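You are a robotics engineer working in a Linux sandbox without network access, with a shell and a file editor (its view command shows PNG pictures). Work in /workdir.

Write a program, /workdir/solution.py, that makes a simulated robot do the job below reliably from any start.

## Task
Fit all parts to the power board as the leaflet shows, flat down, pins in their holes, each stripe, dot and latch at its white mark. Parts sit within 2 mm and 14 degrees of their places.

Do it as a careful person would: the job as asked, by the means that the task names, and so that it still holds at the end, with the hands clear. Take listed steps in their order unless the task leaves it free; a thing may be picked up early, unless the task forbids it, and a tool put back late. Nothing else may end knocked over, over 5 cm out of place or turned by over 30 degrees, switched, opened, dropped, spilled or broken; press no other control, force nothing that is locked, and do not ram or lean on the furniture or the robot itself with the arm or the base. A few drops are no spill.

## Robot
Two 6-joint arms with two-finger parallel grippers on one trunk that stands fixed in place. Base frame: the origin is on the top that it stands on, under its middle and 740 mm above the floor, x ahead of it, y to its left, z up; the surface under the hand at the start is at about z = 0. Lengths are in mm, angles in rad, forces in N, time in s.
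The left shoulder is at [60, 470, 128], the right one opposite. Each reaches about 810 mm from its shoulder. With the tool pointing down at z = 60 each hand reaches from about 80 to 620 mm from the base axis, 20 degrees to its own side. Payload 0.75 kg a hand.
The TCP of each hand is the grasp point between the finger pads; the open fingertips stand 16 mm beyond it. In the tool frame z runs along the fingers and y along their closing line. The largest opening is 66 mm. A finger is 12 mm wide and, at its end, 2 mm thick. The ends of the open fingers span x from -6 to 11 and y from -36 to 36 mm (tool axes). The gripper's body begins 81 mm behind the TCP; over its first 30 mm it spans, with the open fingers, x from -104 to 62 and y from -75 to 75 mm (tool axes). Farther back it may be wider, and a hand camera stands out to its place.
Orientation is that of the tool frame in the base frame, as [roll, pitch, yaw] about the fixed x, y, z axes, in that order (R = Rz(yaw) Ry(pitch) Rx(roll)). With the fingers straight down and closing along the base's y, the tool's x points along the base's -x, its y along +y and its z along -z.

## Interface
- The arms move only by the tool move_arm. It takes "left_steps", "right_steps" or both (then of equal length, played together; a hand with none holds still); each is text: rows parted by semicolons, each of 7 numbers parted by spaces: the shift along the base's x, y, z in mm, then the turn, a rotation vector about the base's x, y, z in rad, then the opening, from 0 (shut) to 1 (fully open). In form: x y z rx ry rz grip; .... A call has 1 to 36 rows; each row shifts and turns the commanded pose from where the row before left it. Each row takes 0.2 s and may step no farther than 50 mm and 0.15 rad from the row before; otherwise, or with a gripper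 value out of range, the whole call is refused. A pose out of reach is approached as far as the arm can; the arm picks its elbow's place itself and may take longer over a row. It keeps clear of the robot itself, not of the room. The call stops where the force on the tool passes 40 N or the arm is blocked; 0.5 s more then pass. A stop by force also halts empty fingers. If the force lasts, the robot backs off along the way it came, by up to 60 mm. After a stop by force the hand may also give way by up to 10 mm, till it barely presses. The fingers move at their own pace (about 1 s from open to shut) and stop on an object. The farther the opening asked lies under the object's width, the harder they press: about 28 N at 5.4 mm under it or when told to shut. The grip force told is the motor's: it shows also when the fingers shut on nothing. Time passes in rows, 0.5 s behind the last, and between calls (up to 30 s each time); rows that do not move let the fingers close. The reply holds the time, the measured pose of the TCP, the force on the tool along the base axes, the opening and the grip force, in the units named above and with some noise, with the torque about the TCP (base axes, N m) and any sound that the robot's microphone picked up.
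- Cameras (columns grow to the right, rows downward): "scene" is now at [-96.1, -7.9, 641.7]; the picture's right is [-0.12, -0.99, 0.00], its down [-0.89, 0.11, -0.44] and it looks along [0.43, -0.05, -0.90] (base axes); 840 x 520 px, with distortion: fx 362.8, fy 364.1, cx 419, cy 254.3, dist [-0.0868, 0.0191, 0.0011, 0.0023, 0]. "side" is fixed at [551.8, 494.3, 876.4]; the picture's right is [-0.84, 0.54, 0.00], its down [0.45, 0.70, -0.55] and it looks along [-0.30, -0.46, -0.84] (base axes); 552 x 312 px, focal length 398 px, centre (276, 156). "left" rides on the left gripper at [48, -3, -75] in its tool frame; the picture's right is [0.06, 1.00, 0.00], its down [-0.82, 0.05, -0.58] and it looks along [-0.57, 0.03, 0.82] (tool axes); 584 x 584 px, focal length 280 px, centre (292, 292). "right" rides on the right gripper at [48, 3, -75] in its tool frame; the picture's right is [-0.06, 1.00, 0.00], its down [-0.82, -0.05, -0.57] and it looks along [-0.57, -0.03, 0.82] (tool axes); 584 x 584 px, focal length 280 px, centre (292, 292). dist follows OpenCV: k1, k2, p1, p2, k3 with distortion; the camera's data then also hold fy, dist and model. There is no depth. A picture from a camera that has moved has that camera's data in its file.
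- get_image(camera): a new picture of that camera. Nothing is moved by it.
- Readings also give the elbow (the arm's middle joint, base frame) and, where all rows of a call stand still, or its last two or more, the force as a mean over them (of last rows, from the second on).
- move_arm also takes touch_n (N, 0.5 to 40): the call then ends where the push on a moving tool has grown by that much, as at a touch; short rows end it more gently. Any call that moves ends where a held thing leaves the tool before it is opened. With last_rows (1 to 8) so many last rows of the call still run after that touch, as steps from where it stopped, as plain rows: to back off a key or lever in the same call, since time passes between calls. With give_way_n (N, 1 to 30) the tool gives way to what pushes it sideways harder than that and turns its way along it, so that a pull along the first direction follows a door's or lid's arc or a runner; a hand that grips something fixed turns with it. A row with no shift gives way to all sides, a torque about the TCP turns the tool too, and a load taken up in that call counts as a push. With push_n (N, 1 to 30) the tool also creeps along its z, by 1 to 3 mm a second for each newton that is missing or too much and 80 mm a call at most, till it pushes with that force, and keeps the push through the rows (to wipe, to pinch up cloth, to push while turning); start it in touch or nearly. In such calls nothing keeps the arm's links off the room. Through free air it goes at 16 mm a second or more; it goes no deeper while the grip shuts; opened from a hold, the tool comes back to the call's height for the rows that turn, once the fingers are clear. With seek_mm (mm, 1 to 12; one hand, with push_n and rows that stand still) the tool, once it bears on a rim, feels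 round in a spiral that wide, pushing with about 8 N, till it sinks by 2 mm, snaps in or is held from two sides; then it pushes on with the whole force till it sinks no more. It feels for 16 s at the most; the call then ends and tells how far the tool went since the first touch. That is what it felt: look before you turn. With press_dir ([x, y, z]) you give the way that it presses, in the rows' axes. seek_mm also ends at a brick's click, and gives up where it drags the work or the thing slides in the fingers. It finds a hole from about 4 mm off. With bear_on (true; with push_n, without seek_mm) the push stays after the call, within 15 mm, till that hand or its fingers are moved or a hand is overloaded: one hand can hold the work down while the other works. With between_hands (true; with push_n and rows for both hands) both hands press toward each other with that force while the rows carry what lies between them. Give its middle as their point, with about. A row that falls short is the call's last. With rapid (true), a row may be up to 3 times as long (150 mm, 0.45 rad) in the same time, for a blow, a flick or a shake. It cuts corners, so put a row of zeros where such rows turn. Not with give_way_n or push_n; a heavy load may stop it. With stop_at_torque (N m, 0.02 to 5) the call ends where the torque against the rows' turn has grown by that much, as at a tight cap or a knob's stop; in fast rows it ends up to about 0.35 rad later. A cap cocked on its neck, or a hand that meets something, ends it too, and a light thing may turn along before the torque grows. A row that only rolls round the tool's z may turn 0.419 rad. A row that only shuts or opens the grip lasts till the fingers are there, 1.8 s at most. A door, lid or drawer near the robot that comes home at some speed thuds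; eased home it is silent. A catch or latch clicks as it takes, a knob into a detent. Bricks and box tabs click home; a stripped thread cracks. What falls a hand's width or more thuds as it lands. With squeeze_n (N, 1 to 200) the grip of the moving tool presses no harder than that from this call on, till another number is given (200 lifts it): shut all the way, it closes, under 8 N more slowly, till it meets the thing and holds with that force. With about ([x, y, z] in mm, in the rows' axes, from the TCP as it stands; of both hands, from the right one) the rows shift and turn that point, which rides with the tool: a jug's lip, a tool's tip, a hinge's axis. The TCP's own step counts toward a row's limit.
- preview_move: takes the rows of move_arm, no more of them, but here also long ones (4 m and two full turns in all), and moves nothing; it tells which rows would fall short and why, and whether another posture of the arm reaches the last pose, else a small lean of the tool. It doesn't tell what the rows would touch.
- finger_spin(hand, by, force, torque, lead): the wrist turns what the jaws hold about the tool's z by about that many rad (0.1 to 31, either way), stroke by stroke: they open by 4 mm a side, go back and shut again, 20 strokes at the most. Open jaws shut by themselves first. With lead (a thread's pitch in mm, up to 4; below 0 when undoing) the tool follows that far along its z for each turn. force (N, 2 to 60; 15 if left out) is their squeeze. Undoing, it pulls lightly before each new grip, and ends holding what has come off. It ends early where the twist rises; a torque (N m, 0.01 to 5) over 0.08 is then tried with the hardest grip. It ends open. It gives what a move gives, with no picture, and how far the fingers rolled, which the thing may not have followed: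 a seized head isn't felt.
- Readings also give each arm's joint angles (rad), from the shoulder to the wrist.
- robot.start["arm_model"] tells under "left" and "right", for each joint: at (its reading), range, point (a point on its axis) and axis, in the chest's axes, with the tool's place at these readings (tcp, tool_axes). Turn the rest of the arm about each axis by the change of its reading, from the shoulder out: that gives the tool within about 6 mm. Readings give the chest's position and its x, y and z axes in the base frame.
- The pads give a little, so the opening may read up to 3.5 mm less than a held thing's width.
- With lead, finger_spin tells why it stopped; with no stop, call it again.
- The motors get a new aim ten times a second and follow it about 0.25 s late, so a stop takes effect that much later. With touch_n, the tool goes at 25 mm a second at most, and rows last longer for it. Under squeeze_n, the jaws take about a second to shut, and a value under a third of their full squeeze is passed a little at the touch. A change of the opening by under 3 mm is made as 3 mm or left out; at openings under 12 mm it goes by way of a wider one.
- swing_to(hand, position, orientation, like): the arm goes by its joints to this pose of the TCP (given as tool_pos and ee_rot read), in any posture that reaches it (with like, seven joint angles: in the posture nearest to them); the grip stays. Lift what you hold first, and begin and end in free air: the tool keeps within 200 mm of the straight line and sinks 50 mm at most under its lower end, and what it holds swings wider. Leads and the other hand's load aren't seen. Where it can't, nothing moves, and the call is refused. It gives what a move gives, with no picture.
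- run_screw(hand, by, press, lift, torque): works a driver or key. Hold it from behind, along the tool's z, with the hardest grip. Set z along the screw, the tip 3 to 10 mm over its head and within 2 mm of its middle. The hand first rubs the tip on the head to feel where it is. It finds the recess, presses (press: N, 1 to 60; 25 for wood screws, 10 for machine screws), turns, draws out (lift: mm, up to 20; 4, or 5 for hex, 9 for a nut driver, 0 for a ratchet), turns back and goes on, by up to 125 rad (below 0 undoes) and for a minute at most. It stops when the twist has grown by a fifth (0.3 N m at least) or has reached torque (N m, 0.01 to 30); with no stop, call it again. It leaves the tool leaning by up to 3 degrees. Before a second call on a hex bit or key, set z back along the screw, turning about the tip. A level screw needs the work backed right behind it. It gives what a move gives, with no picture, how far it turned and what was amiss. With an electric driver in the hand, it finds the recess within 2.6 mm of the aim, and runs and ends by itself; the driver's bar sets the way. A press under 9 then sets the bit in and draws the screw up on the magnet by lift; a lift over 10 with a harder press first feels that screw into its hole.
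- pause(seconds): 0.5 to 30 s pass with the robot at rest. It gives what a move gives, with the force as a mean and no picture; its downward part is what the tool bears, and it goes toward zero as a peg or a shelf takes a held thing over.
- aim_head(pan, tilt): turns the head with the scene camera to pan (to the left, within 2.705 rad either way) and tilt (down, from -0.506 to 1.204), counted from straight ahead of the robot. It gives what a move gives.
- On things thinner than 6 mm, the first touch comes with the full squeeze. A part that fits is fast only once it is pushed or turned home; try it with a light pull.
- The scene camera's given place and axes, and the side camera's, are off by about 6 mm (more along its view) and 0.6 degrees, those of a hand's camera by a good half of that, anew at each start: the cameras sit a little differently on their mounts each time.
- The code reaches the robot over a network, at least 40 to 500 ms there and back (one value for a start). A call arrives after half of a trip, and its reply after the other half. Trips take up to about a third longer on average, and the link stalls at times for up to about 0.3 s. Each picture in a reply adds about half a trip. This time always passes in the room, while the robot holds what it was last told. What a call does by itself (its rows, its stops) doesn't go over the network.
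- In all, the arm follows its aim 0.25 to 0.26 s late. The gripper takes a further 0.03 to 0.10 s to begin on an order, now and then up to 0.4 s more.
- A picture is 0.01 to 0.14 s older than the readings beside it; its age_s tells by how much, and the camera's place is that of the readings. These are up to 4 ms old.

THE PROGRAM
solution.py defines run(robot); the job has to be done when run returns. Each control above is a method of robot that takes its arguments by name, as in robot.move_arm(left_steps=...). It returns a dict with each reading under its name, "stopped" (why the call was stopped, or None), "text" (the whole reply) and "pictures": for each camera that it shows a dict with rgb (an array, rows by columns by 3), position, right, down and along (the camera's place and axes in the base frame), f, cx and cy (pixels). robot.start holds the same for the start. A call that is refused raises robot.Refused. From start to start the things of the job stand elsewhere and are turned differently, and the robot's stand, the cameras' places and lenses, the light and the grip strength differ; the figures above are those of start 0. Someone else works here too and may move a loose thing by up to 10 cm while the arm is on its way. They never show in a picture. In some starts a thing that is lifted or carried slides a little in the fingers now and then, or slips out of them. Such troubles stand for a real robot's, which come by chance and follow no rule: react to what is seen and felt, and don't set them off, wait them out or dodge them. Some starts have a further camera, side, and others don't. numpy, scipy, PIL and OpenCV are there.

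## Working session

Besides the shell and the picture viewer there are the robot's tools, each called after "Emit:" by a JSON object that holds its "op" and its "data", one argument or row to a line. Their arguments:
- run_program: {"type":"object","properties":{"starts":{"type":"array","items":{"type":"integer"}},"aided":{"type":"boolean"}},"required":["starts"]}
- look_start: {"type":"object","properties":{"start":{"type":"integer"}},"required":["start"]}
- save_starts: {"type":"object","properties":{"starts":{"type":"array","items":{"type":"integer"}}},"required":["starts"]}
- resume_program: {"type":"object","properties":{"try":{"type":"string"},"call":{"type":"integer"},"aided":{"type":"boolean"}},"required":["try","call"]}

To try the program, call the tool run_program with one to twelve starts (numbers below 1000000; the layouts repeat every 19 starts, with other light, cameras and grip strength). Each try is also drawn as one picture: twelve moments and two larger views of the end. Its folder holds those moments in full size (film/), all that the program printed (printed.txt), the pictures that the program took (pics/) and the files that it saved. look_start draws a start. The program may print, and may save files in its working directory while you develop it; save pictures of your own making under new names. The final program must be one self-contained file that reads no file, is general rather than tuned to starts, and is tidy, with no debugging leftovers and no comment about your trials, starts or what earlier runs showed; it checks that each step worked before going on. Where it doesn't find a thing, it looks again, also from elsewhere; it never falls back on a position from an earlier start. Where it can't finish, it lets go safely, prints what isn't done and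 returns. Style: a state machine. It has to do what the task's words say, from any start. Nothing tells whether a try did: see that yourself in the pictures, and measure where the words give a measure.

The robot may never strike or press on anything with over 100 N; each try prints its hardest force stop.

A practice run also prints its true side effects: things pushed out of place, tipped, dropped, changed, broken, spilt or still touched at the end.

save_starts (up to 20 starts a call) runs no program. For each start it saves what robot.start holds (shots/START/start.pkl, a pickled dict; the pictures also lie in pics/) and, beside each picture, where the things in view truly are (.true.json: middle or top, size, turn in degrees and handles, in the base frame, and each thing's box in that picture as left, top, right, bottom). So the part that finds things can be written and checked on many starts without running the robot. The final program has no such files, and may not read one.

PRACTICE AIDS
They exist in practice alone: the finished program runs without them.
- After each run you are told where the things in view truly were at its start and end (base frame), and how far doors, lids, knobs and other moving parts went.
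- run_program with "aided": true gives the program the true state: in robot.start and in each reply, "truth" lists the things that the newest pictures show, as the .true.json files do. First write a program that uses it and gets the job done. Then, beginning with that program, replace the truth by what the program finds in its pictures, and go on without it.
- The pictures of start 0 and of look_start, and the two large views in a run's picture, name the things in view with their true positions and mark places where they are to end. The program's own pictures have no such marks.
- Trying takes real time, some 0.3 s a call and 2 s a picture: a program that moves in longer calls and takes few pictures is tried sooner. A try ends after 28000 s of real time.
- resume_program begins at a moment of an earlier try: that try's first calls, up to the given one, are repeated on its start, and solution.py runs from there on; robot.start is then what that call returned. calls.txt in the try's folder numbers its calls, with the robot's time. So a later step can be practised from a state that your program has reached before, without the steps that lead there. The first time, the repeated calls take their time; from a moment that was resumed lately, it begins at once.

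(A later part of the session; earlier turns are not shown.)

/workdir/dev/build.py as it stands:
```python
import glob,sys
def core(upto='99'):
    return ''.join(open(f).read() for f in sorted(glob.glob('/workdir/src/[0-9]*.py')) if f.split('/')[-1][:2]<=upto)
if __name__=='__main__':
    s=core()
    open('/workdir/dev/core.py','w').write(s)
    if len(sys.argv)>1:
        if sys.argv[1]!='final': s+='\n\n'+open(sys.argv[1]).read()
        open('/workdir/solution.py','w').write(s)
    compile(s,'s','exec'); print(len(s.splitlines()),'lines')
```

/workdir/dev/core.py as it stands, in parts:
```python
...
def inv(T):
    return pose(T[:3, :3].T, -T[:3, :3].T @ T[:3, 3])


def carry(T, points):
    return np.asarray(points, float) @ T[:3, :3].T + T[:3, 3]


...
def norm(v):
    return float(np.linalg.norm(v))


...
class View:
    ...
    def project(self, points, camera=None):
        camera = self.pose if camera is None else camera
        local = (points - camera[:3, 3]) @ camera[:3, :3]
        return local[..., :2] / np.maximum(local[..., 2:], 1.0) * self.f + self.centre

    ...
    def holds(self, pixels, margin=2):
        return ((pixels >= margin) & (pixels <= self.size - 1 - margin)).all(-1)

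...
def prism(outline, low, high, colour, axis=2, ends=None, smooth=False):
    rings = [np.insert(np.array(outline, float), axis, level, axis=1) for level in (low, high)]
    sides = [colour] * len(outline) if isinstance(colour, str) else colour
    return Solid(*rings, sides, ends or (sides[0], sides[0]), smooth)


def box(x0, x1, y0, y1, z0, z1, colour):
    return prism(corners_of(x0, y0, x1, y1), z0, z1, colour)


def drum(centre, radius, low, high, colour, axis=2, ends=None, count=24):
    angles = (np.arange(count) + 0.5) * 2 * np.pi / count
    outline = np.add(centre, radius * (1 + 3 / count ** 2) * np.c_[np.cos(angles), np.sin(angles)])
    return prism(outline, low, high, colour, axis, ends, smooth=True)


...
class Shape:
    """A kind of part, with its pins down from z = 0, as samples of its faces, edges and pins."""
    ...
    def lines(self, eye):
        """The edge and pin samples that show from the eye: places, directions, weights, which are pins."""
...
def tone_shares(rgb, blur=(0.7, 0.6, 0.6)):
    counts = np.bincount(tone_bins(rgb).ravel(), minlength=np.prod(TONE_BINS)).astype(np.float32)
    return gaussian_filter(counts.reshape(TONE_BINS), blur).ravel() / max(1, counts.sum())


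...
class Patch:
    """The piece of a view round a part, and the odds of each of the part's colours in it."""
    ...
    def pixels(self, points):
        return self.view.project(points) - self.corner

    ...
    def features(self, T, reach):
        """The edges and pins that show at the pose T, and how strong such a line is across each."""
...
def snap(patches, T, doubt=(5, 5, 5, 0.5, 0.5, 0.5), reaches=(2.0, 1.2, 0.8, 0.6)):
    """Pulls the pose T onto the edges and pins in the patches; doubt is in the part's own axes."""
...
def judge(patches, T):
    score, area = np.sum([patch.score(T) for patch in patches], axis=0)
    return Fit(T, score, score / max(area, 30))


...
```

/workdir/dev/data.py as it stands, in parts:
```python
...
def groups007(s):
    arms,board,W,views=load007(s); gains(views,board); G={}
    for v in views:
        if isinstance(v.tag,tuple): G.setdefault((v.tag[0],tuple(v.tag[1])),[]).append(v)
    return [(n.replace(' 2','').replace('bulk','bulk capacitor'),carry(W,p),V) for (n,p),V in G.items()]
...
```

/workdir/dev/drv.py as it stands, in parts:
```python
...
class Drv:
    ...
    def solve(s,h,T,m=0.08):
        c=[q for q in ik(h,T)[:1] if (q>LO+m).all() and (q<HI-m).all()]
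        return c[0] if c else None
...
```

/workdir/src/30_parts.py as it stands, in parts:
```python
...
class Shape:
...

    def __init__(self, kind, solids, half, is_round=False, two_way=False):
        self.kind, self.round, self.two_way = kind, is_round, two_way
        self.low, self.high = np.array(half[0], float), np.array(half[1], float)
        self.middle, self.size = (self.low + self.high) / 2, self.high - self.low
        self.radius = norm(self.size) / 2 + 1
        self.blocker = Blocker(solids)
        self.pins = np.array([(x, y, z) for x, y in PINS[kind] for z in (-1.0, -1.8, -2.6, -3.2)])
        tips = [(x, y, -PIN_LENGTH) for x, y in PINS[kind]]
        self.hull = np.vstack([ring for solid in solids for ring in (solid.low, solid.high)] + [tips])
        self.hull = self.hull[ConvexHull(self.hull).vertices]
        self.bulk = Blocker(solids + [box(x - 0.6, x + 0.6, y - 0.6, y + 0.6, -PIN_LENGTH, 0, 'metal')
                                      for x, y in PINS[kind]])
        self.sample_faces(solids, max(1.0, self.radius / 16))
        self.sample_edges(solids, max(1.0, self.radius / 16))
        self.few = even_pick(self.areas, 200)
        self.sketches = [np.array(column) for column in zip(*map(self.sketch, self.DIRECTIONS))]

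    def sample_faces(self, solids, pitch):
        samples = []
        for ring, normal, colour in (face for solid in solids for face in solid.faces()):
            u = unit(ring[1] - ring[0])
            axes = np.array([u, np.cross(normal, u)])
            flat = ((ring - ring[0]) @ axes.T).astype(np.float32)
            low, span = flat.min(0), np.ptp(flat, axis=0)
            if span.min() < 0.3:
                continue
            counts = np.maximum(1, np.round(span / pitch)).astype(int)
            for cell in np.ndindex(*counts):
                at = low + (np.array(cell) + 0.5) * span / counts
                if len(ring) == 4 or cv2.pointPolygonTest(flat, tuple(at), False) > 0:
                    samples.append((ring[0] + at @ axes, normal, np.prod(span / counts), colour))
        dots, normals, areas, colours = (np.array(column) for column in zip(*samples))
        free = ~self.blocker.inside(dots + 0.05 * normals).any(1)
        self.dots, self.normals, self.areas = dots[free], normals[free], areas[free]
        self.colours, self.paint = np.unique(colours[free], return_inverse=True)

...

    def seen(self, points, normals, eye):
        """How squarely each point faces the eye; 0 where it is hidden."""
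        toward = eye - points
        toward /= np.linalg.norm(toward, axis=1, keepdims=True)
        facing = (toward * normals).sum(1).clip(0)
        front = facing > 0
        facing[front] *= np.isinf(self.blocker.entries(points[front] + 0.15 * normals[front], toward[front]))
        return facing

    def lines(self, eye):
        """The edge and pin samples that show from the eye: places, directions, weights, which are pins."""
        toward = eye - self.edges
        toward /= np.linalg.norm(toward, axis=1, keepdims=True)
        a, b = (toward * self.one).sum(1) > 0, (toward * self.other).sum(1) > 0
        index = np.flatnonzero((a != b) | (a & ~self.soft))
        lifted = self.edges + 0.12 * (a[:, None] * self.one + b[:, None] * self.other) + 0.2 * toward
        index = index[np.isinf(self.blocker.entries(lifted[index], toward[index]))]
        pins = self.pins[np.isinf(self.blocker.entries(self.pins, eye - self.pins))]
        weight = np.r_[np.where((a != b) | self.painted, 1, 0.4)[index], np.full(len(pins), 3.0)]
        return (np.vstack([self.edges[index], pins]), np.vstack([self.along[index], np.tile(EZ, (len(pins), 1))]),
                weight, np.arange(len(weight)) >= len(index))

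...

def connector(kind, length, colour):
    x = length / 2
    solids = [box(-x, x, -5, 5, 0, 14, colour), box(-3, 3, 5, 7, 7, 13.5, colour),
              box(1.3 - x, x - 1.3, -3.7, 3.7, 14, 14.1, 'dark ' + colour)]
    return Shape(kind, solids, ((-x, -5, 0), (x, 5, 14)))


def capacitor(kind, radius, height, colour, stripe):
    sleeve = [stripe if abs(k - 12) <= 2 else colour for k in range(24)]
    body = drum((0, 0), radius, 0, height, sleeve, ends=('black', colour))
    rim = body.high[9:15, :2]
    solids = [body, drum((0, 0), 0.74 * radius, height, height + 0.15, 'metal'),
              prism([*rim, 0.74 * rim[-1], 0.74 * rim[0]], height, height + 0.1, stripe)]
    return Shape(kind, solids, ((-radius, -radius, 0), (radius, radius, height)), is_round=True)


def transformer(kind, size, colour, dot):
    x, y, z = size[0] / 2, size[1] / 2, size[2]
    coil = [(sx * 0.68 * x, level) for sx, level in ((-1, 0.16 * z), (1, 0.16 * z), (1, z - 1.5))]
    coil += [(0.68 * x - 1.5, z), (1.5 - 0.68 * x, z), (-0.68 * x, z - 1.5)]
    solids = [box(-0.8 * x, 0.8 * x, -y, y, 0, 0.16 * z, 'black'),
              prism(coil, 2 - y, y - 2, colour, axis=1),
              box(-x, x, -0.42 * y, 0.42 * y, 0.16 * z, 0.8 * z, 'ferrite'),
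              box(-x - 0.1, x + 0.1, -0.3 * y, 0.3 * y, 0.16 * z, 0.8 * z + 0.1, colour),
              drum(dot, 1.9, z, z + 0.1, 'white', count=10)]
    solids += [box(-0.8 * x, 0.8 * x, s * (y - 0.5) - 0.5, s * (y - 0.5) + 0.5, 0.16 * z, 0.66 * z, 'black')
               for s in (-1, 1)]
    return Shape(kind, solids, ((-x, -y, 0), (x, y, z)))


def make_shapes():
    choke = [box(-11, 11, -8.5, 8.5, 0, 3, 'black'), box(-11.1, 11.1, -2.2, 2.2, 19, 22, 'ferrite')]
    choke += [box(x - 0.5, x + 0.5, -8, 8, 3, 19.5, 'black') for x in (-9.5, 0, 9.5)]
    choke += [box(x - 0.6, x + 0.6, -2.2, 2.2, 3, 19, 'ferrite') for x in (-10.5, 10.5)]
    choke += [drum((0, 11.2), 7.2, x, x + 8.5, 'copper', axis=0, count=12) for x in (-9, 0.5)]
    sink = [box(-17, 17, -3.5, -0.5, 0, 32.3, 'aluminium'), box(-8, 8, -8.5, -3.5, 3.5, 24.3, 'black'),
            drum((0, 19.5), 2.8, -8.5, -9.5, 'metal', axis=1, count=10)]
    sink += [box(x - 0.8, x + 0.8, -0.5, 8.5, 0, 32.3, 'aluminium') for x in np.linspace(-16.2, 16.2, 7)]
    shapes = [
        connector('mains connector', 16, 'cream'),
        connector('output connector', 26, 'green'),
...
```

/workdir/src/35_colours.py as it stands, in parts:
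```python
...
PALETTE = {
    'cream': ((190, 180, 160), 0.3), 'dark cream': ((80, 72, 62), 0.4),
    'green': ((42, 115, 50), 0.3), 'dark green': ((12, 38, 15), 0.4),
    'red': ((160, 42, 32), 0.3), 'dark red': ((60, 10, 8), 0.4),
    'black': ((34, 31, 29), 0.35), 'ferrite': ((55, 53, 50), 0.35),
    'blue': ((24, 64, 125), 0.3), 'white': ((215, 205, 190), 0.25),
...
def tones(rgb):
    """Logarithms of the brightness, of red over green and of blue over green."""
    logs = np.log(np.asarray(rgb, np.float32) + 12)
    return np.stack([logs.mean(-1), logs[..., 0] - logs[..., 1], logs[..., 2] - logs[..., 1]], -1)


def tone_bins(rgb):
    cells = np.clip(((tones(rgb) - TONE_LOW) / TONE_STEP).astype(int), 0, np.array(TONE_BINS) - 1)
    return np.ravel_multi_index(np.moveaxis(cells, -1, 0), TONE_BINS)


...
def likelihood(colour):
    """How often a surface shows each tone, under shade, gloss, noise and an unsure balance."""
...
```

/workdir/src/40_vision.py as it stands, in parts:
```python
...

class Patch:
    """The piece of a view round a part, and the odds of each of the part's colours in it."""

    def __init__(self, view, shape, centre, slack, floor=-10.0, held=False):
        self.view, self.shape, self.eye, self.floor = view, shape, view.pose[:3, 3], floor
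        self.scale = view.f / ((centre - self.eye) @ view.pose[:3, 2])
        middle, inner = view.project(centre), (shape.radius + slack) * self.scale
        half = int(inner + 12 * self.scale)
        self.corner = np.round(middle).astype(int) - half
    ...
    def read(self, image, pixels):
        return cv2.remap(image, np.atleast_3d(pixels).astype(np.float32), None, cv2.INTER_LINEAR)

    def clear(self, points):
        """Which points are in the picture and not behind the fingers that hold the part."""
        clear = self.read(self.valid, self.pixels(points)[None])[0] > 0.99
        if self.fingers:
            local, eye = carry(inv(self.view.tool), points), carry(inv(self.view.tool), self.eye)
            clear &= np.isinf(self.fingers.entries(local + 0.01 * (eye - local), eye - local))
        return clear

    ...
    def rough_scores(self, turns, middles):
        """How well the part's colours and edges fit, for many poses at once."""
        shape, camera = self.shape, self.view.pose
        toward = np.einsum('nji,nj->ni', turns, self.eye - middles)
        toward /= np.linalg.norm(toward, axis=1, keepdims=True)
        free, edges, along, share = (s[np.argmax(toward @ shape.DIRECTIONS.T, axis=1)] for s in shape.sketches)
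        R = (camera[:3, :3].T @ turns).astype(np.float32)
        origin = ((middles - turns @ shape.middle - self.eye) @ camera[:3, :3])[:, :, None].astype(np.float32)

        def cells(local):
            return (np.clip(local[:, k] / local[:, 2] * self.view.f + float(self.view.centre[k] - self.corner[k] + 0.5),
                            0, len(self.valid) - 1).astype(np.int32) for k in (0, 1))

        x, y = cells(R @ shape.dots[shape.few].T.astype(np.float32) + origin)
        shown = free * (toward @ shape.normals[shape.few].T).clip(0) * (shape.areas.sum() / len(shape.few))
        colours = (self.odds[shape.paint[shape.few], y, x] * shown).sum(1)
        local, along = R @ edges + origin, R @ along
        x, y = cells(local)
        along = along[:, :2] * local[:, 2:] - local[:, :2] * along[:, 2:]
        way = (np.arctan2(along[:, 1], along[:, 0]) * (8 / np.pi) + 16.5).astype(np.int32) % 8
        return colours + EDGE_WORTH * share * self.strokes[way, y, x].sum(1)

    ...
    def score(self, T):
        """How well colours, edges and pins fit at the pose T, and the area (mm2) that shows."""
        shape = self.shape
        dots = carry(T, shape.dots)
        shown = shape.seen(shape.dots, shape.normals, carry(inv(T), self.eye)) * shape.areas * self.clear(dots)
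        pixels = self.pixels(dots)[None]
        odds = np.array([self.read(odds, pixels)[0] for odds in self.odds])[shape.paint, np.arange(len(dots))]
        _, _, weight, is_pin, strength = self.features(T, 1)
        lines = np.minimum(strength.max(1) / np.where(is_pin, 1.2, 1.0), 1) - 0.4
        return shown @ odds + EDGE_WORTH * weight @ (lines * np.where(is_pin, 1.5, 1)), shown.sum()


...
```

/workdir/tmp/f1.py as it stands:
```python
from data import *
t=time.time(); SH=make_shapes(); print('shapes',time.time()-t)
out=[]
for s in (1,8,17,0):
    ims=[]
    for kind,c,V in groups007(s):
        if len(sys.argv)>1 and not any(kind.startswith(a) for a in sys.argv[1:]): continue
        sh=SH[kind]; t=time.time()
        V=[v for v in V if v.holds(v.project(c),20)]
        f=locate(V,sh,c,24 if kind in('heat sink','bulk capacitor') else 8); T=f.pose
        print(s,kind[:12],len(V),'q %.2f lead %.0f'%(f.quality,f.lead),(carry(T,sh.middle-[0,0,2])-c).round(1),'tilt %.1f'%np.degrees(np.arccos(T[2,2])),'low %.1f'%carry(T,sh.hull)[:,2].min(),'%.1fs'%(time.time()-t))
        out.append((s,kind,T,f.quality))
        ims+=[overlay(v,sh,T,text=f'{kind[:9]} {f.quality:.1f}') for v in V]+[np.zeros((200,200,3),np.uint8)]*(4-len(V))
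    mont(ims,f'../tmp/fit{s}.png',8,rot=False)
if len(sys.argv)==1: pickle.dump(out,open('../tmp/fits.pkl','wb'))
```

View /workdir/tmp/z.png

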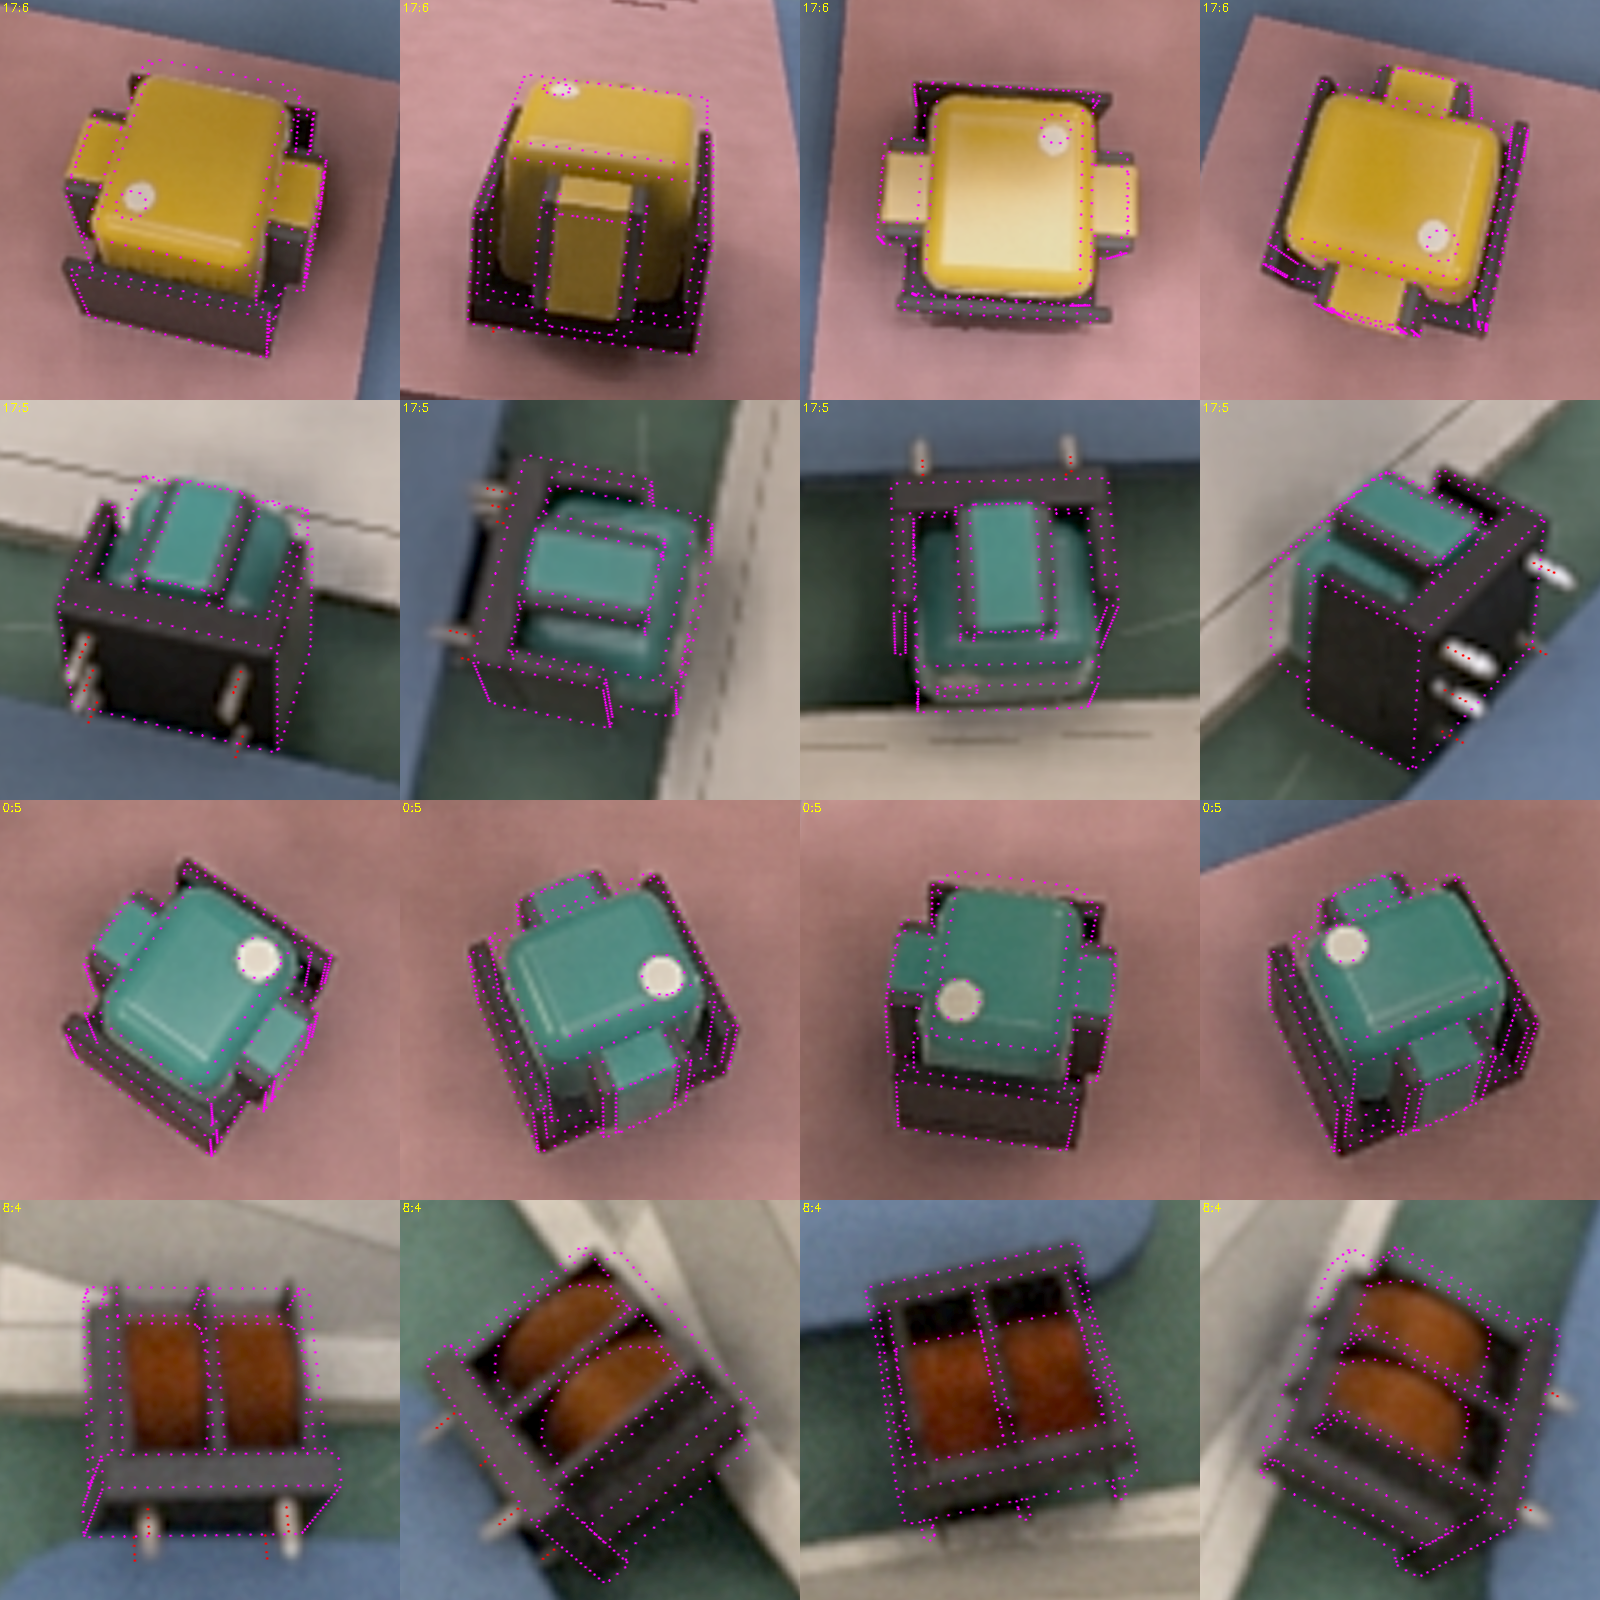

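```bash
cd /workdir/dev; export PYTHONPATH=.:$PYTHONPATH; cat > ../tmp/f5.py <<'E'
from data import *
import core
Shape.DIRECTIONS=Shape.DIRECTIONS[:1]
F=pickle.load(open('../tmp/fits.pkl','rb'))
G={s:groups007(s) for s in (1,8,17,0)}; items=[g for s in G for g in G[s]]
def conn(kind,colour):
    def b(p):
        x,y,z=p['x'],p['y'],p['z']
        return Shape(kind,[box(-x,x,-y,y,0,z,colour),box(-p['lx'],p['lx'],y,p['ly'],p['l0'],p['l1'],colour),box(p['w']-x,x-p['w'],p['w']-y,y-p['w'],z,z+.1,'dark '+colour)],((-x,-y,0),(x,y,z)))
    return b
def cap(kind,colour,stripe):
    def b(p):
        body=drum((0,0),p['r'],p['z0'],p['z1'],[stripe if abs(k-12)<=2 else colour for k in range(24)],ends=('black',colour)); rim=body.high[9:15,:2]
        return Shape(kind,[body,drum((0,0),p['d']*p['r'],p['z2']-.15,p['z2'],'metal'),prism([*rim,.74*rim[-1],.74*rim[0]],p['z1'],p['z1']+.1,stripe)],((-p['r'],-p['r'],0),(p['r'],p['r'],p['z2'])),is_round=True)
    return b
def tr(kind,colour):
    def b(p):
        x,y,z=p['x'],p['y'],p['z']
        s=[box(-p['bx'],p['bx'],-y,y,0,p['bz'],'black'),prism([(-p['cx'],p['c0']),(p['cx'],p['c0']),(p['cx'],z-p['ch']),(p['cx']-p['ch'],z),(p['ch']-p['cx'],z),(-p['cx'],z-p['ch'])],-p['cy'],p['cy'],colour,axis=1),
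           box(-x,x,-p['fy'],p['fy'],p['bz'],p['fz'],'ferrite'),box(-x-.1,x+.1,-p['ty'],p['ty'],p['bz'],p['fz']+.1,colour),drum((p['dx'],p['dy']),p['dr'],p['dz'],p['dz']+.1,'white',count=10)]
        s+=[box(-p['bx'],p['bx'],sg*(y-p['w']/2)-p['w']/2,sg*(y-p['w']/2)+p['w']/2,p['bz'],p['wz'],'black') for sg in(-1,1)]
        return Shape(kind,s,((-x,-y,0),(x,y,z)))
    return b
def choke(p):
    s=[box(-p['x'],p['x'],-p['y'],p['y'],0,p['bz'],'black'),box(-p['fx'],p['fx'],-p['fy'],p['fy'],p['f0'],p['z'],'ferrite')]
    s+=[box(x-p['w'],x+p['w'],-p['wy'],p['wy'],p['bz'],p['wz'],'black') for x in(-p['wx'],0,p['wx'])]
    s+=[box(min(sg*p['fx'],sg*(p['wx']+p['w'])),max(sg*p['fx'],sg*(p['wx']+p['w'])),-p['fy'],p['fy'],p['bz'],p['f0'],'ferrite') for sg in(-1,1)]
    s+=[drum((0,p['cz']),p['r'],*sorted((sg*p['w'],sg*(p['wx']-p['w']))),'copper',axis=0,count=12) for sg in(-1,1)]
    return Shape('line choke',s,((-11,-8.5,0),(11,8.5,22)),two_way=True)
def sink(p):
    s=[box(-p['x'],p['x'],p['y0'],p['y1'],0,p['z'],'aluminium'),box(-p['tx'],p['tx'],p['ty'],p['y0'],p['t0'],p['t1'],'black'),drum((0,p['sz']),p['sr'],p['ty'],p['sy'],'metal',axis=1,count=10)]
    s+=[box(x-p['w'],x+p['w'],p['y1'],p['y2'],0,p['z'],'aluminium') for x in np.linspace(p['w']-p['x'],p['x']-p['w'],7)]
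    return Shape('heat sink',s,((-17,-3.5,0),(17,8.5,32.3)))
C=dict(y=5,z=14,lx=3,ly=7,l0=7,l1=13.5,w=1.3)
B={'mains connector':(conn('mains connector','cream'),dict(C,x=8)),'output connector':(conn('output connector','green'),dict(C,x=13)),'backlight connector':(conn('backlight connector','red'),dict(C,x=10)),
'drum choke':(lambda p:Shape('drum choke',[drum((0,0),p['r'],p['z0'],p['z1'],'black')],((-6.5,-6.5,0),(6.5,6.5,16)),True,True),dict(r=6.2,z0=.3,z1=16)),
'relay':(lambda p:Shape('relay',[box(-p['x'],p['x'],-p['y'],p['y'],0,p['z'],'blue'),box(p['a'],p['b'],-p['c'],p['c'],p['z'],p['z']+.1,'white')],((-9.5,-8,0),(9.5,8,16))),dict(x=9.5,y=8,z=16,a=-8.7,b=-5.2,c=6.5)),
'film capacitor':(lambda p:Shape('film capacitor',[box(-p['x'],p['x'],-p['y'],p['y'],p['z0'],p['z'],'yellow')],((-13,-5.5,0),(13,5.5,20)),two_way=True),dict(x=13,y=5.5,z=20,z0=0.1)),
'small capacitor':(cap('small capacitor','leaf','gold'),dict(r=6.3,z0=.5,z1=21.3,z2=22,d=.74)),'bulk capacitor':(cap('bulk capacitor','brown','cream'),dict(r=12.4,z0=.5,z1=34.4,z2=35,d=.74)),
'large transformer':(tr('large transformer','amber'),dict(x=16,y=15,z=25.7,bx=12.8,bz=3.2,cx=10.7,c0=4.5,ch=1.5,cy=12.2,fy=6.3,fz=21,ty=4.5,dx=-5.8,dy=-7.5,dr=1.9,dz=26.2,w=1,wz=17)),
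'small transformer':(tr('small transformer','teal'),dict(x=10,y=10,z=17.7,bx=8,bz=3,cx=6.6,c0=4,ch=1.5,cy=7.6,fy=4.2,fz=14.4,ty=3,dx=-3.5,dy=-4.5,dr=1.9,dz=18.1,w=1,wz=12)),
'line choke':(choke,dict(x=11,y=8.5,bz=3,fx=11,fy=2.2,f0=19,z=22,w=.5,wy=8,wz=19.5,wx=8.5,cz=11.2,r=7.2)),
'heat sink':(sink,dict(x=17,y0=-3.5,y1=-.5,y2=8.5,z=32.3,tx=8,ty=-8.5,t0=3.5,t1=24.3,sz=19.5,sr=2.8,sy=-9.5,w=.8))}
for kind,(build,p) in B.items():
    if len(sys.argv)>1 and not any(kind.startswith(a) for a in sys.argv[1:]): continue
    p={k:v+.013 for k,v in p.items()}; p0=dict(p); names=list(p); sh=build(p)
    inst=[[T,[v for v in V if v.holds(v.project(c),20)]] for (s,k,T,q),(_,c,V) in zip(F,items) if k==kind and q>1.5]
    PP=[[Patch(v,sh,carry(T,sh.middle),4) for v in V] for T,V in inst]
    for it,reach in enumerate((1.2,1,.8,.8,.6,.6)):
        sh=build(p); D=[build({**p,n:p[n]+1e-3}) for n in names]; H=np.diag([1/(.03 if n=='d' else .5)**2 for n in names]); g=-H@np.array([p[n]-p0[n] for n in names])
        for I,P in zip(inst,PP):
            for q in P: q.shape=sh
            T=I[0]=snap(P,I[0],reaches=(reach,reach)); A=[];b=[];w=[]
            for patch in P:
                steps=max(3,round(2*reach*patch.scale)); pts,across,weight,_,st=patch.features(T,steps); eye=carry(inv(T),patch.eye)
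                L=[d.lines(eye)[0] for d in D]; L=[carry(T,l) if len(l)==len(pts) else pts for l in L]; L=[l if np.abs(l-pts).max()<.05 else pts for l in L]
                o=np.arange(-steps,steps+1); pk=(st[:,1:-1]>=st[:,:-2])&(st[:,1:-1]>st[:,2:]); m=pk*np.sqrt(st[:,1:-1])*np.exp(-.7*(o[1:-1]/steps)**2); be=m.argmax(1)+1; r=np.arange(len(pts))
                a0,a1,a2=(st[r,be+k] for k in(-1,0,1)); fo=(o[be]+.5*(a0-a2)/np.minimum(a0-2*a1+a2,-1e-6)).clip(-steps,steps)*.5/patch.scale
                px=patch.pixels(pts); c=carry(T,sh.middle); L+=[pts+1e-3*e for e in np.eye(3)]+[pts+1e-3*np.cross(e,pts-c) for e in np.eye(3)]
                A.append(np.array([((patch.pixels(l)-px)*across).sum(1) for l in L]).T*1e3/patch.scale); b.append(fo); w.append(weight*pk.any(1)*np.minimum(a1,1.5)**2/(1+(fo/(.5*reach))**2)**2)
            A,b,w=np.vstack(A),np.concatenate(b),np.concatenate(w); M=A.T*w@A+1e-3*np.eye(A.shape[1]); r=A.T*w@b; n=len(names); K=M[:n,n:]@np.linalg.inv(M[n:,n:])
            H+=M[:n,:n]-K@M[n:,:n]; g+=r[:n]-K@r[n:]
        for n,d in zip(names,np.linalg.solve(H,g)): p[n]+=1.3*d
    print(kind,len(inst),' '.join(f'{n}={p[n]:.2f}' for n in names),'| q',np.array([judge(P,I[0]).quality for I,P in zip(inst,PP)]),flush=True)
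E
python3 ../tmp/f5.py
```

```text
mains connector 4 y=5.03 z=13.44 lx=2.93 ly=7.04 l0=6.92 l1=13.01 w=1.32 x=8.00 | q [4.41 4.29 3.86 4.42]
output connector 4 y=4.96 z=13.11 lx=2.56 ly=6.91 l0=6.80 l1=12.86 w=1.30 x=12.85 | q [2.55 4.41 4.26 4.07]
backlight connector 4 y=4.80 z=13.27 lx=3.00 ly=7.16 l0=7.01 l1=13.27 w=0.87 x=9.92 | q [4.03 3.99 4.41 3.86]
drum choke 4 r=6.03 z0=0.30 z1=16.03 | q [3.64 4.08 2.1  3.84]
relay 4 x=9.26 y=7.63 z=15.54 a=-9.16 b=-5.80 c=6.28 | q [2.7  3.45 3.3  3.14]
film capacitor 8 x=12.87 y=5.36 z=19.92 z0=0.21 | q [2.65 3.2  3.15 3.58 3.36 2.63 3.52 3.14]
small capacitor 16 r=6.43 z0=0.84 z1=21.25 z2=21.99 d=0.72 | q [3.05 3.12 3.52 2.35 3.41 2.01 3.47 2.98 2.73 2.81 2.75 2.82 2.6  1.62 2.35 2.71]
bulk capacitor 4 r=12.12 z0=-0.26 z1=34.94 z2=35.26 d=0.74 | q [3.62 2.64 3.67 3.09]
large transformer 3 x=15.97 y=14.89 z=25.41 bx=13.51 bz=2.66 cx=10.46 c0=5.14 ch=1.43 cy=12.06 fy=6.19 fz=21.78 ty=4.41 dx=-5.24 dy=-6.66 dr=1.94 dz=25.86 w=1.76 wz=17.43 | q [3.23 3.12 2.99]
small transformer 4 x=9.89 y=9.89 z=17.75 bx=8.37 bz=3.81 cx=6.36 c0=4.63 ch=1.35 cy=7.54 fy=4.11 fz=14.91 ty=2.89 dx=-3.28 dy=-4.46 dr=1.98 dz=17.67 w=1.73 wz=12.09 | q [3.02 3.46 3.43 3.58]
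line choke 4 x=10.87 y=8.34 bz=3.46 fx=10.82 fy=1.84 f0=19.43 z=21.46 w=0.55 wy=8.16 wz=20.07 wx=8.52 cz=12.01 r=7.37 | q [3.55 3.8  3.35 3.63]
heat sink 5 x=17.18 y0=-3.50 y1=0.00 y2=8.78 z=32.38 tx=7.64 ty=-8.19 t0=3.35 t1=24.05 sz=19.07 sr=2.77 sy=-9.71 w=0.89 | q [2.21 3.61 2.78 1.9  2.87]
```

```bash
cd /workdir/dev; export PYTHONPATH=.:$PYTHONPATH; python3 - <<'E'
f='../src/30_parts.py'; s=open(f).read()
a=s.index("def connector(")
s=s[:a]+'''def connector(kind, length, colour):
    x = length / 2
    solids = [box(0.05 - x, x - 0.05, -4.95, 4.95, 0.5, 13.9, colour), box(-2.9, 2.9, 4.95, 7, 7.3, 13.5, colour),
              box(1.25 - x, x - 1.25, -3.75, 3.75, 13.9, 14, 'dark ' + colour)]
    return Shape(kind, solids, ((-x, -5, 0), (x, 5, 14)), mark=(0, 7, 10.4, 3.6))


def capacitor(kind, radius, height, colour, stripe):
    sleeve = [stripe if abs(k - 12) <= 2 else colour for k in range(24)]
    body = drum((0, 0), radius - 0.2, 0.6, height - 0.6, sleeve, ends=('black', colour))
    rim = body.high[9:15, :2]
    solids = [body, drum((0, 0), 0.72 * radius, height - 0.15, height, 'metal'),
              prism([*rim, 0.74 * rim[-1], 0.74 * rim[0]], height - 0.6, height - 0.5, stripe)]
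    return Shape(kind, solids, ((-radius, -radius, 0), (radius, radius, height)), is_round=True)


def transformer(kind, size, colour):
    x, y, z = size[0] / 2, size[1] / 2, size[2]
    half = [(0.65 * x, 4.8), (0.65 * x, z - 1.8), (0.65 * x - 1.4, z - 0.4)]
    dot = (-0.33 * x, -0.445 * y)
    solids = [box(-0.84 * x, 0.84 * x, 0.1 - y, y - 0.1, 0, 3.2, 'black'),
              prism(half + [(-a, b) for a, b in half[::-1]], 2.6 - y, y - 2.6, colour, axis=1),
              box(0.1 - x, x - 0.1, -0.41 * y, 0.41 * y, 3.2, 0.83 * z, 'ferrite'),
              box(-x, x, -0.29 * y, 0.29 * y, 3.2, 0.83 * z + 0.1, colour),
              drum(dot, 1.95, z - 0.3, z - 0.2, 'white', count=10)]
    solids += [box(-0.84 * x, 0.84 * x, level - 0.85, level + 0.85, 3.2, 0.67 * z, 'black')
               for level in (0.95 - y, y - 0.95)]
    return Shape(kind, solids, ((-x, -y, 0), (x, y, z)), mark=(*dot, z, 2.3))


def make_shapes():
    choke = [box(-10.9, 10.9, -8.4, 8.4, 0, 3.4, 'black'), box(-10.9, 10.9, -1.9, 1.9, 19.4, 21.6, 'ferrite')]
    choke += [box(x - 0.55, x + 0.55, -8.2, 8.2, 3.4, 20, 'black') for x in (-8.5, 0, 8.5)]
    choke += [box(x - 0.9, x + 0.9, -1.9, 1.9, 3.4, 19.4, 'ferrite') for x in (-10, 10)]
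    choke += [drum((0, 12), 7.35, x, x + 7.4, 'copper', axis=0, count=12) for x in (-7.95, 0.55)]
    sink = [box(-17, 17, -3.5, -0.2, 0, 32.3, 'aluminium'), box(-7.7, 7.7, -8.3, -3.5, 3.3, 24, 'black'),
            drum((0, 19), 2.8, -8.3, -9.6, 'metal', axis=1, count=10)]
    sink += [box(x - 0.8, x + 0.8, -0.2, 8.6, 0, 32.3, 'aluminium') for x in np.linspace(-16.2, 16.2, 7)]
    relay = [box(-9.3, 9.3, -7.8, 7.8, 0.2, 15.8, 'blue'), box(-9.1, -5.8, -6.3, 6.3, 15.8, 15.9, 'white')]
    shapes = [
        connector('mains connector', 16, 'cream'),
        connector('output connector', 26, 'green'),
        connector('backlight connector', 20, 'red'),
        Shape('drum choke', [drum((0, 0), 6.1, 0.3, 16, 'black')], ((-6.5, -6.5, 0), (6.5, 6.5, 16)),
              is_round=True, two_way=True),
        Shape('relay', relay, ((-9.5, -8, 0), (9.5, 8, 16))),
        Shape('line choke', choke, ((-11, -8.5, 0), (11, 8.5, 22)), two_way=True),
        Shape('film capacitor', [box(-12.9, 12.9, -5.4, 5.4, 0.2, 19.9, 'yellow')],
              ((-13, -5.5, 0), (13, 5.5, 20)), two_way=True),
        transformer('large transformer', (32, 30, 26), 'amber'),
        transformer('small transformer', (20, 20, 18), 'teal'),
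        capacitor('small capacitor', 6.5, 22, 'leaf', 'gold'),
        capacitor('bulk capacitor', 12.5, 35.5, 'brown', 'grey'),
        Shape('heat sink', sink, ((-17, -3.5, 0), (17, 8.5, 32.3))),
    ]
    return {shape.kind: shape for shape in shapes}
'''
s=s.replace("is_round=False, two_way=False):\n        self.kind, self.round, self.two_way = kind, is_round, two_way","is_round=False, two_way=False, mark=(0, 0, 0, 0)):\n        self.kind, self.round, self.two_way, self.mark = kind, is_round, two_way, mark")
s=s.replace("""        weight = np.r_[np.where((a != b) | self.painted, 1, 0.4)[index], np.full(len(pins), 3.0)]
""","""        weight = np.r_[(np.where((a != b) | self.painted, 1, 0.4) * self.stress(self.edges))[index],
                       np.full(len(pins), 3.0)]
""")
s=s.replace("""    def seen(self""","""    def stress(self, points):
        \"\"\"A weight that favours the small mark which tells the part's way round.\"\"\"
        return 1 + 2.0 * (np.linalg.norm(points - self.mark[:3], axis=1) < self.mark[3])

    def seen(self""")
s=s.replace("        self.colours, self.paint","        self.areas *= self.stress(self.dots)\n        self.colours, self.paint")
open(f,'w').write(s)
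f='../src/35_colours.py'; s=open(f).read()
s=s.replace("    'aluminium'","    'grey': ((130, 124, 114), 0.35),\n    'aluminium'")
open(f,'w').write(s)
f='../src/40_vision.py'; s=open(f).read()
s=s.replace("shown = free * (toward @ shape.normals[shape.few].T).clip(0) * (shape.areas.sum() / len(shape.few))","shown = free * head_on(toward @ shape.normals[shape.few].T) * (shape.areas.sum() / len(shape.few))")
s=s.replace("shown = shape.seen(shape.dots, shape.normals, carry(inv(T), self.eye)) * shape.areas * self.clear(dots)","shown = head_on(shape.seen(shape.dots, shape.normals, carry(inv(T), self.eye)))\n        shown *= shape.areas * self.clear(dots)")
s=s.replace("class Patch:",'''def head_on(facing):
    """A face's weight; at a flat angle it mirrors its surroundings and tells little."""
    return facing * (2 * facing).clip(0, 1)


class Patch:''')
open(f,'w').write(s)
E
python3 build.py; python3 ../tmp/f1.py > ../tmp/f1.txt; cat > ../tmp/f6.py <<'E'
from data import *
SH=make_shapes(); F=pickle.load(open('../tmp/fits.pkl','rb'))
G={s:groups007(s) for s in (1,8,17,0)}; items=[g for s in G for g in G[s]]
C={}
for (s,kind,T,q),(_,c,V) in zip(F,items):
    if q<1.5: continue
    sh=SH[kind]
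    for v in V:
        if not v.holds(v.project(c),20): continue
        p=Patch(v,sh,carry(T,sh.middle),4); eye=carry(inv(T),p.eye); f=sh.seen(sh.dots,sh.normals,eye); d=carry(T,sh.dots); ok=(f>.35)&p.clear(d)
        e=v.project(carry(T,sh.lines(eye)[0])); u=v.project(d); 
        near=np.linalg.norm(u[:,None]-e[None],axis=2).min(1)>1.8
        rgb=cv2.remap(v.rgb,u[None].astype(np.float32),None,cv2.INTER_LINEAR)[0]*v.gain
        for k,col in enumerate(sh.colours):
            m=ok&near&(sh.paint==k)
            C.setdefault((col,kind[:8]),[]).append(rgb[m])
pickle.dump(C,open('../tmp/cols.pkl','wb'))
for key in sorted(C):
    a=np.vstack(C[key]); 
    if len(a)<5: continue
    t=tones(a); print(key,len(a),'med',np.median(a,0).round(),'now',PALETTE[key[0]],'L',np.percentile(np.log(a.mean(1)/np.median(a.mean(1))),[2,16,84,98]),'chroma sd',t[:,1:].std(0),'ll %.1f'%np.log(likelihood(key[0])[tone_bins(a)]+2e-6).mean())
E
python3 ../tmp/f6.py | sed 's/np.str_//'
```

```text
1048 lines
(('aluminium'), 'heat sin') 4636 med [145. 136. 127.] now ((125, 118, 112), 0.55) L [-1.85 -0.77  0.27  0.51] chroma sd [0.08 0.07] ll -6.1
(('amber'), 'large tr') 2459 med [172. 125.  31.] now ((175, 130, 15), 0.3) L [-1.64 -0.51  0.21  0.46] chroma sd [0.05 0.34] ll -7.5
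(('black'), 'bulk cap') 295 med [22. 18. 17.] now ((34, 31, 29), 0.35) L [-0.29 -0.21  0.2   1.12] chroma sd [0.05 0.04] ll -6.3
(('black'), 'drum cho') 3227 med [40. 35. 28.] now ((34, 31, 29), 0.35) L [-1.24 -0.38  0.43  0.77] chroma sd [0.08 0.06] ll -6.2
(('black'), 'heat sin') 1406 med [43. 39. 36.] now ((34, 31, 29), 0.35) L [-1.01 -0.47  0.18  0.72] chroma sd [0.06 0.06] ll -5.3
(('black'), 'large tr') 457 med [29. 27. 24.] now ((34, 31, 29), 0.35) L [-2.84 -1.08  0.26  0.84] chroma sd [0.09 0.09] ll -7.1
(('black'), 'line cho') 570 med [18. 12. 10.] now ((34, 31, 29), 0.35) L [-2.79 -0.9   0.85  1.47] chroma sd [0.12 0.06] ll -9.5
(('black'), 'small ca') 878 med [27. 29. 21.] now ((34, 31, 29), 0.35) L [-2.1  -0.81  0.8   1.11] chroma sd [0.17 0.17] ll -8.8
(('black'), 'small tr') 481 med [13. 13. 12.] now ((34, 31, 29), 0.35) L [-1.68 -0.75  0.44  1.13] chroma sd [0.06 0.07] ll -8.4
(('blue'), 'relay') 3444 med [ 38.  67. 123.] now ((24, 64, 125), 0.3) L [-0.96 -0.72  0.29  0.61] chroma sd [0.13 0.1 ] ll -7.2
(('brown'), 'bulk cap') 3204 med [59. 36. 26.] now ((72, 40, 28), 0.3) L [-0.77 -0.21  0.25  0.81] chroma sd [0.09 0.08] ll -5.7
(('copper'), 'line cho') 891 med [71. 23.  5.] now ((100, 38, 12), 0.4) L [-0.7  -0.24  0.21  0.42] chroma sd [0.1  0.15] ll -8.7
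(('cream'), 'mains co') 1814 med [193. 173. 142.] now ((190, 180, 160), 0.3) L [-1.35 -0.45  0.14  0.2 ] chroma sd [0.07 0.04] ll -6.1
(('dark cream'), 'mains co') 471 med [79. 70. 57.] now ((80, 72, 62), 0.4) L [-0.75 -0.5   0.37  0.74] chroma sd [0.03 0.06] ll -5.2
(('dark green'), 'output c') 415 med [ 9. 27.  8.] now ((12, 38, 15), 0.4) L [-2.09 -0.84  0.75  1.61] chroma sd [0.26 0.2 ] ll -9.3
(('dark red'), 'backligh') 224 med [32.  4.  2.] now ((60, 10, 8), 0.4) L [-0.4  -0.27  0.74  1.08] chroma sd [0.19 0.09] ll -8.6
(('ferrite'), 'large tr') 189 med [40. 30. 22.] now ((55, 53, 50), 0.35) L [-0.85 -0.43  0.58  0.81] chroma sd [0.07 0.13] ll -9.7
(('ferrite'), 'line cho') 271 med [58. 52. 47.] now ((55, 53, 50), 0.35) L [-0.97 -0.71  0.25  0.38] chroma sd [0.05 0.04] ll -5.6
(('ferrite'), 'small tr') 55 med [16. 16. 13.] now ((55, 53, 50), 0.35) L [-0.5  -0.33  0.35  0.74] chroma sd [0.22 0.06] ll -11.6
(('gold'), 'small ca') 377 med [122.  96.  42.] now ((160, 135, 70), 0.3) L [-0.41 -0.18  0.29  0.48] chroma sd [0.03 0.07] ll -7.3
(('green'), 'output c') 3190 med [45. 97. 50.] now ((42, 115, 50), 0.3) L [-0.92 -0.39  0.18  0.35] chroma sd [0.12 0.07] ll -7.2
(('grey'), 'bulk cap') 975 med [154. 138. 122.] now ((130, 124, 114), 0.35) L [-0.93 -0.55  0.15  0.26] chroma sd [0.06 0.03] ll -5.8
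(('leaf'), 'small ca') 10824 med [36. 65. 37.] now ((30, 70, 38), 0.3) L [-0.86 -0.32  0.33  0.82] chroma sd [0.16 0.1 ] ll -7.0
(('metal'), 'bulk cap') 373 med [139. 130. 122.] now ((150, 145, 138), 0.45) L [-0.48 -0.24  0.7   0.8 ] chroma sd [0.03 0.03] ll -4.8
(('metal'), 'heat sin') 99 med [139. 128. 107.] now ((150, 145, 138), 0.45) L [-1.34 -0.62  0.41  0.62] chroma sd [0.06 0.07] ll -6.7
(('metal'), 'small ca') 697 med [135. 122. 110.] now ((150, 145, 138), 0.45) L [-1.29 -0.41  0.33  0.6 ] chroma sd [0.08 0.07] ll -6.3
(('red'), 'backligh') 2052 med [153.  47.  34.] now ((160, 42, 32), 0.3) L [-1.13 -0.23  0.24  0.4 ] chroma sd [0.13 0.06] ll -6.9
(('teal'), 'small tr') 1228 med [ 47. 101.  88.] now ((28, 100, 88), 0.3) L [-0.88 -0.28  0.23  0.44] chroma sd [0.15 0.04] ll -7.1
(('white'), 'relay') 108 med [203. 186. 170.] now ((215, 205, 190), 0.25) L [-0.13 -0.08  0.13  0.2 ] chroma sd [0.04 0.05] ll -4.1
(('white'), 'small tr') 24 med [208. 189. 166.] now ((215, 205, 190), 0.25) L [-0.3  -0.13  0.08  0.14] chroma sd [0.03 0.04] ll -4.8
(('yellow'), 'film cap') 10123 med [187. 143.  25.] now ((190, 150, 25), 0.3) L [-0.91 -0.28  0.2   0.51] chroma sd [0.06 0.39] ll -7.5/workdir/dev/../tmp/f6.py:21: RuntimeWarning: divide by zero encountered in log
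  t=tones(a); print(key,len(a),'med',np.median(a,0).round(),'now',PALETTE[key[0]],'L',np.percentile(np.log(a.mean(1)/np.median(a.mean(1))),[2,16,84,98]),'chroma sd',t[:,1:].std(0),'ll %.1f'%np.log(likelihood(key[0])[tone_bins(a)]+2e-6).mean())
```

```bash
cd /workdir/dev; export PYTHONPATH=.:$PYTHONPATH; cat > ../tmp/f7.py <<'E'
from data import *
from scipy.optimize import minimize
C=pickle.load(open('../tmp/cols.pkl','rb')); D={}
for (c,k),v in C.items(): D.setdefault(str(c),[]).append(np.vstack(v))
D={c:np.vstack(v) for c,v in D.items()}; D={c:tone_bins(v) for c,v in D.items() if len(v)>20}
rng=np.random.default_rng(0); n=30000
N=rng.normal(0,1,(n,9)); Ex=rng.exponential(1,(n,1))
def lik(rgb,dark,g):
    light=np.exp(g[0]*N[:,:1]+dark*(0.7-Ex))
    shade=light*np.exp(g[1]*N[:,1:4])*rgb
    gloss=np.exp(g[2]+g[3]*N[:,4:5])*light**g[4]*[1.08,1,.9]
    shown=(shade**2.2+gloss**2.2)**(1/2.2)+2*N[:,5:8]
    return tone_shares(np.clip(shown,0,255*np.exp(.1*N[:,8:9])))
P={c:np.r_[np.log(PALETTE[c][0]),.3] for c in D}; g=np.array([.2,.04,2.9,.8,.7])
def ll(c,p,g): return np.log(lik(np.exp(p[:3]),abs(p[3]),g)[D[c]]+2e-6).mean()
for it in range(2):
    for c in D: P[c]=minimize(lambda p:-ll(c,p,g),P[c],method='Nelder-Mead',options=dict(maxfev=90,initial_simplex=P[c]+np.r_[np.zeros((1,4)),np.array([[.15,.15,.15,0],[.1,0,0,0],[0,0,.15,0],[0,0,0,.1]])])).x
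    if it==0: g=minimize(lambda g:-sum(ll(c,P[c],g) for c in D),g,method='Nelder-Mead',options=dict(maxfev=80,initial_simplex=g+np.r_[np.zeros((1,5)),np.diag([.05,.015,.3,.2,.3])])).x
print(g)
for c in D: print(c,np.exp(P[c][:3]).round(),P[c][3].round(2),'%.2f'%ll(c,P[c],g),'was %.2f'%np.log(likelihood(c)[D[c]]+2e-6).mean())
E
time python3 ../tmp/f7.py
```

```text
[0.1  0.   2.76 0.97 2.73]
cream [192. 171. 141.] 0.32 -4.54 was -6.14
dark cream [64. 56. 46.] 0.21 -4.75 was -5.18
blue [ 33.  63. 116.] 0.42 -5.84 was -7.16
white [206. 189. 169.] 0.0 -3.12 was -4.26
yellow [178. 136.  13.] 0.14 -6.39 was -7.50
black [30. 26. 22.] 0.43 -5.91 was -6.78
copper [77. 25.  0.] -0.15 -6.63 was -8.70
ferrite [32. 25. 21.] 0.3 -6.01 was -7.75
teal [43. 98. 88.] 0.23 -5.57 was -7.13
amber [153. 110.  17.] 0.43 -6.56 was -7.45
aluminium [146. 132. 122.] 0.56 -5.80 was -6.09
metal [139. 127. 116.] 0.45 -5.01 was -5.84
brown [60. 35. 24.] 0.17 -5.10 was -5.68
grey [147. 131. 116.] 0.27 -4.31 was -5.79
dark green [ 6. 27.  4.] 0.43 -6.97 was -9.29
green [44. 98. 47.] 0.18 -5.70 was -7.22
dark red [56.  6.  1.] 0.46 -7.09 was -8.64
red [147.  43.  29.] 0.25 -5.47 was -6.92
gold [126. 100.  42.] 0.08 -4.34 was -7.31
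leaf [31. 63. 34.] 0.2 -5.80 was -6.99
real	0m29.102s
user	0m23.806s
sys	0m5.482s
```

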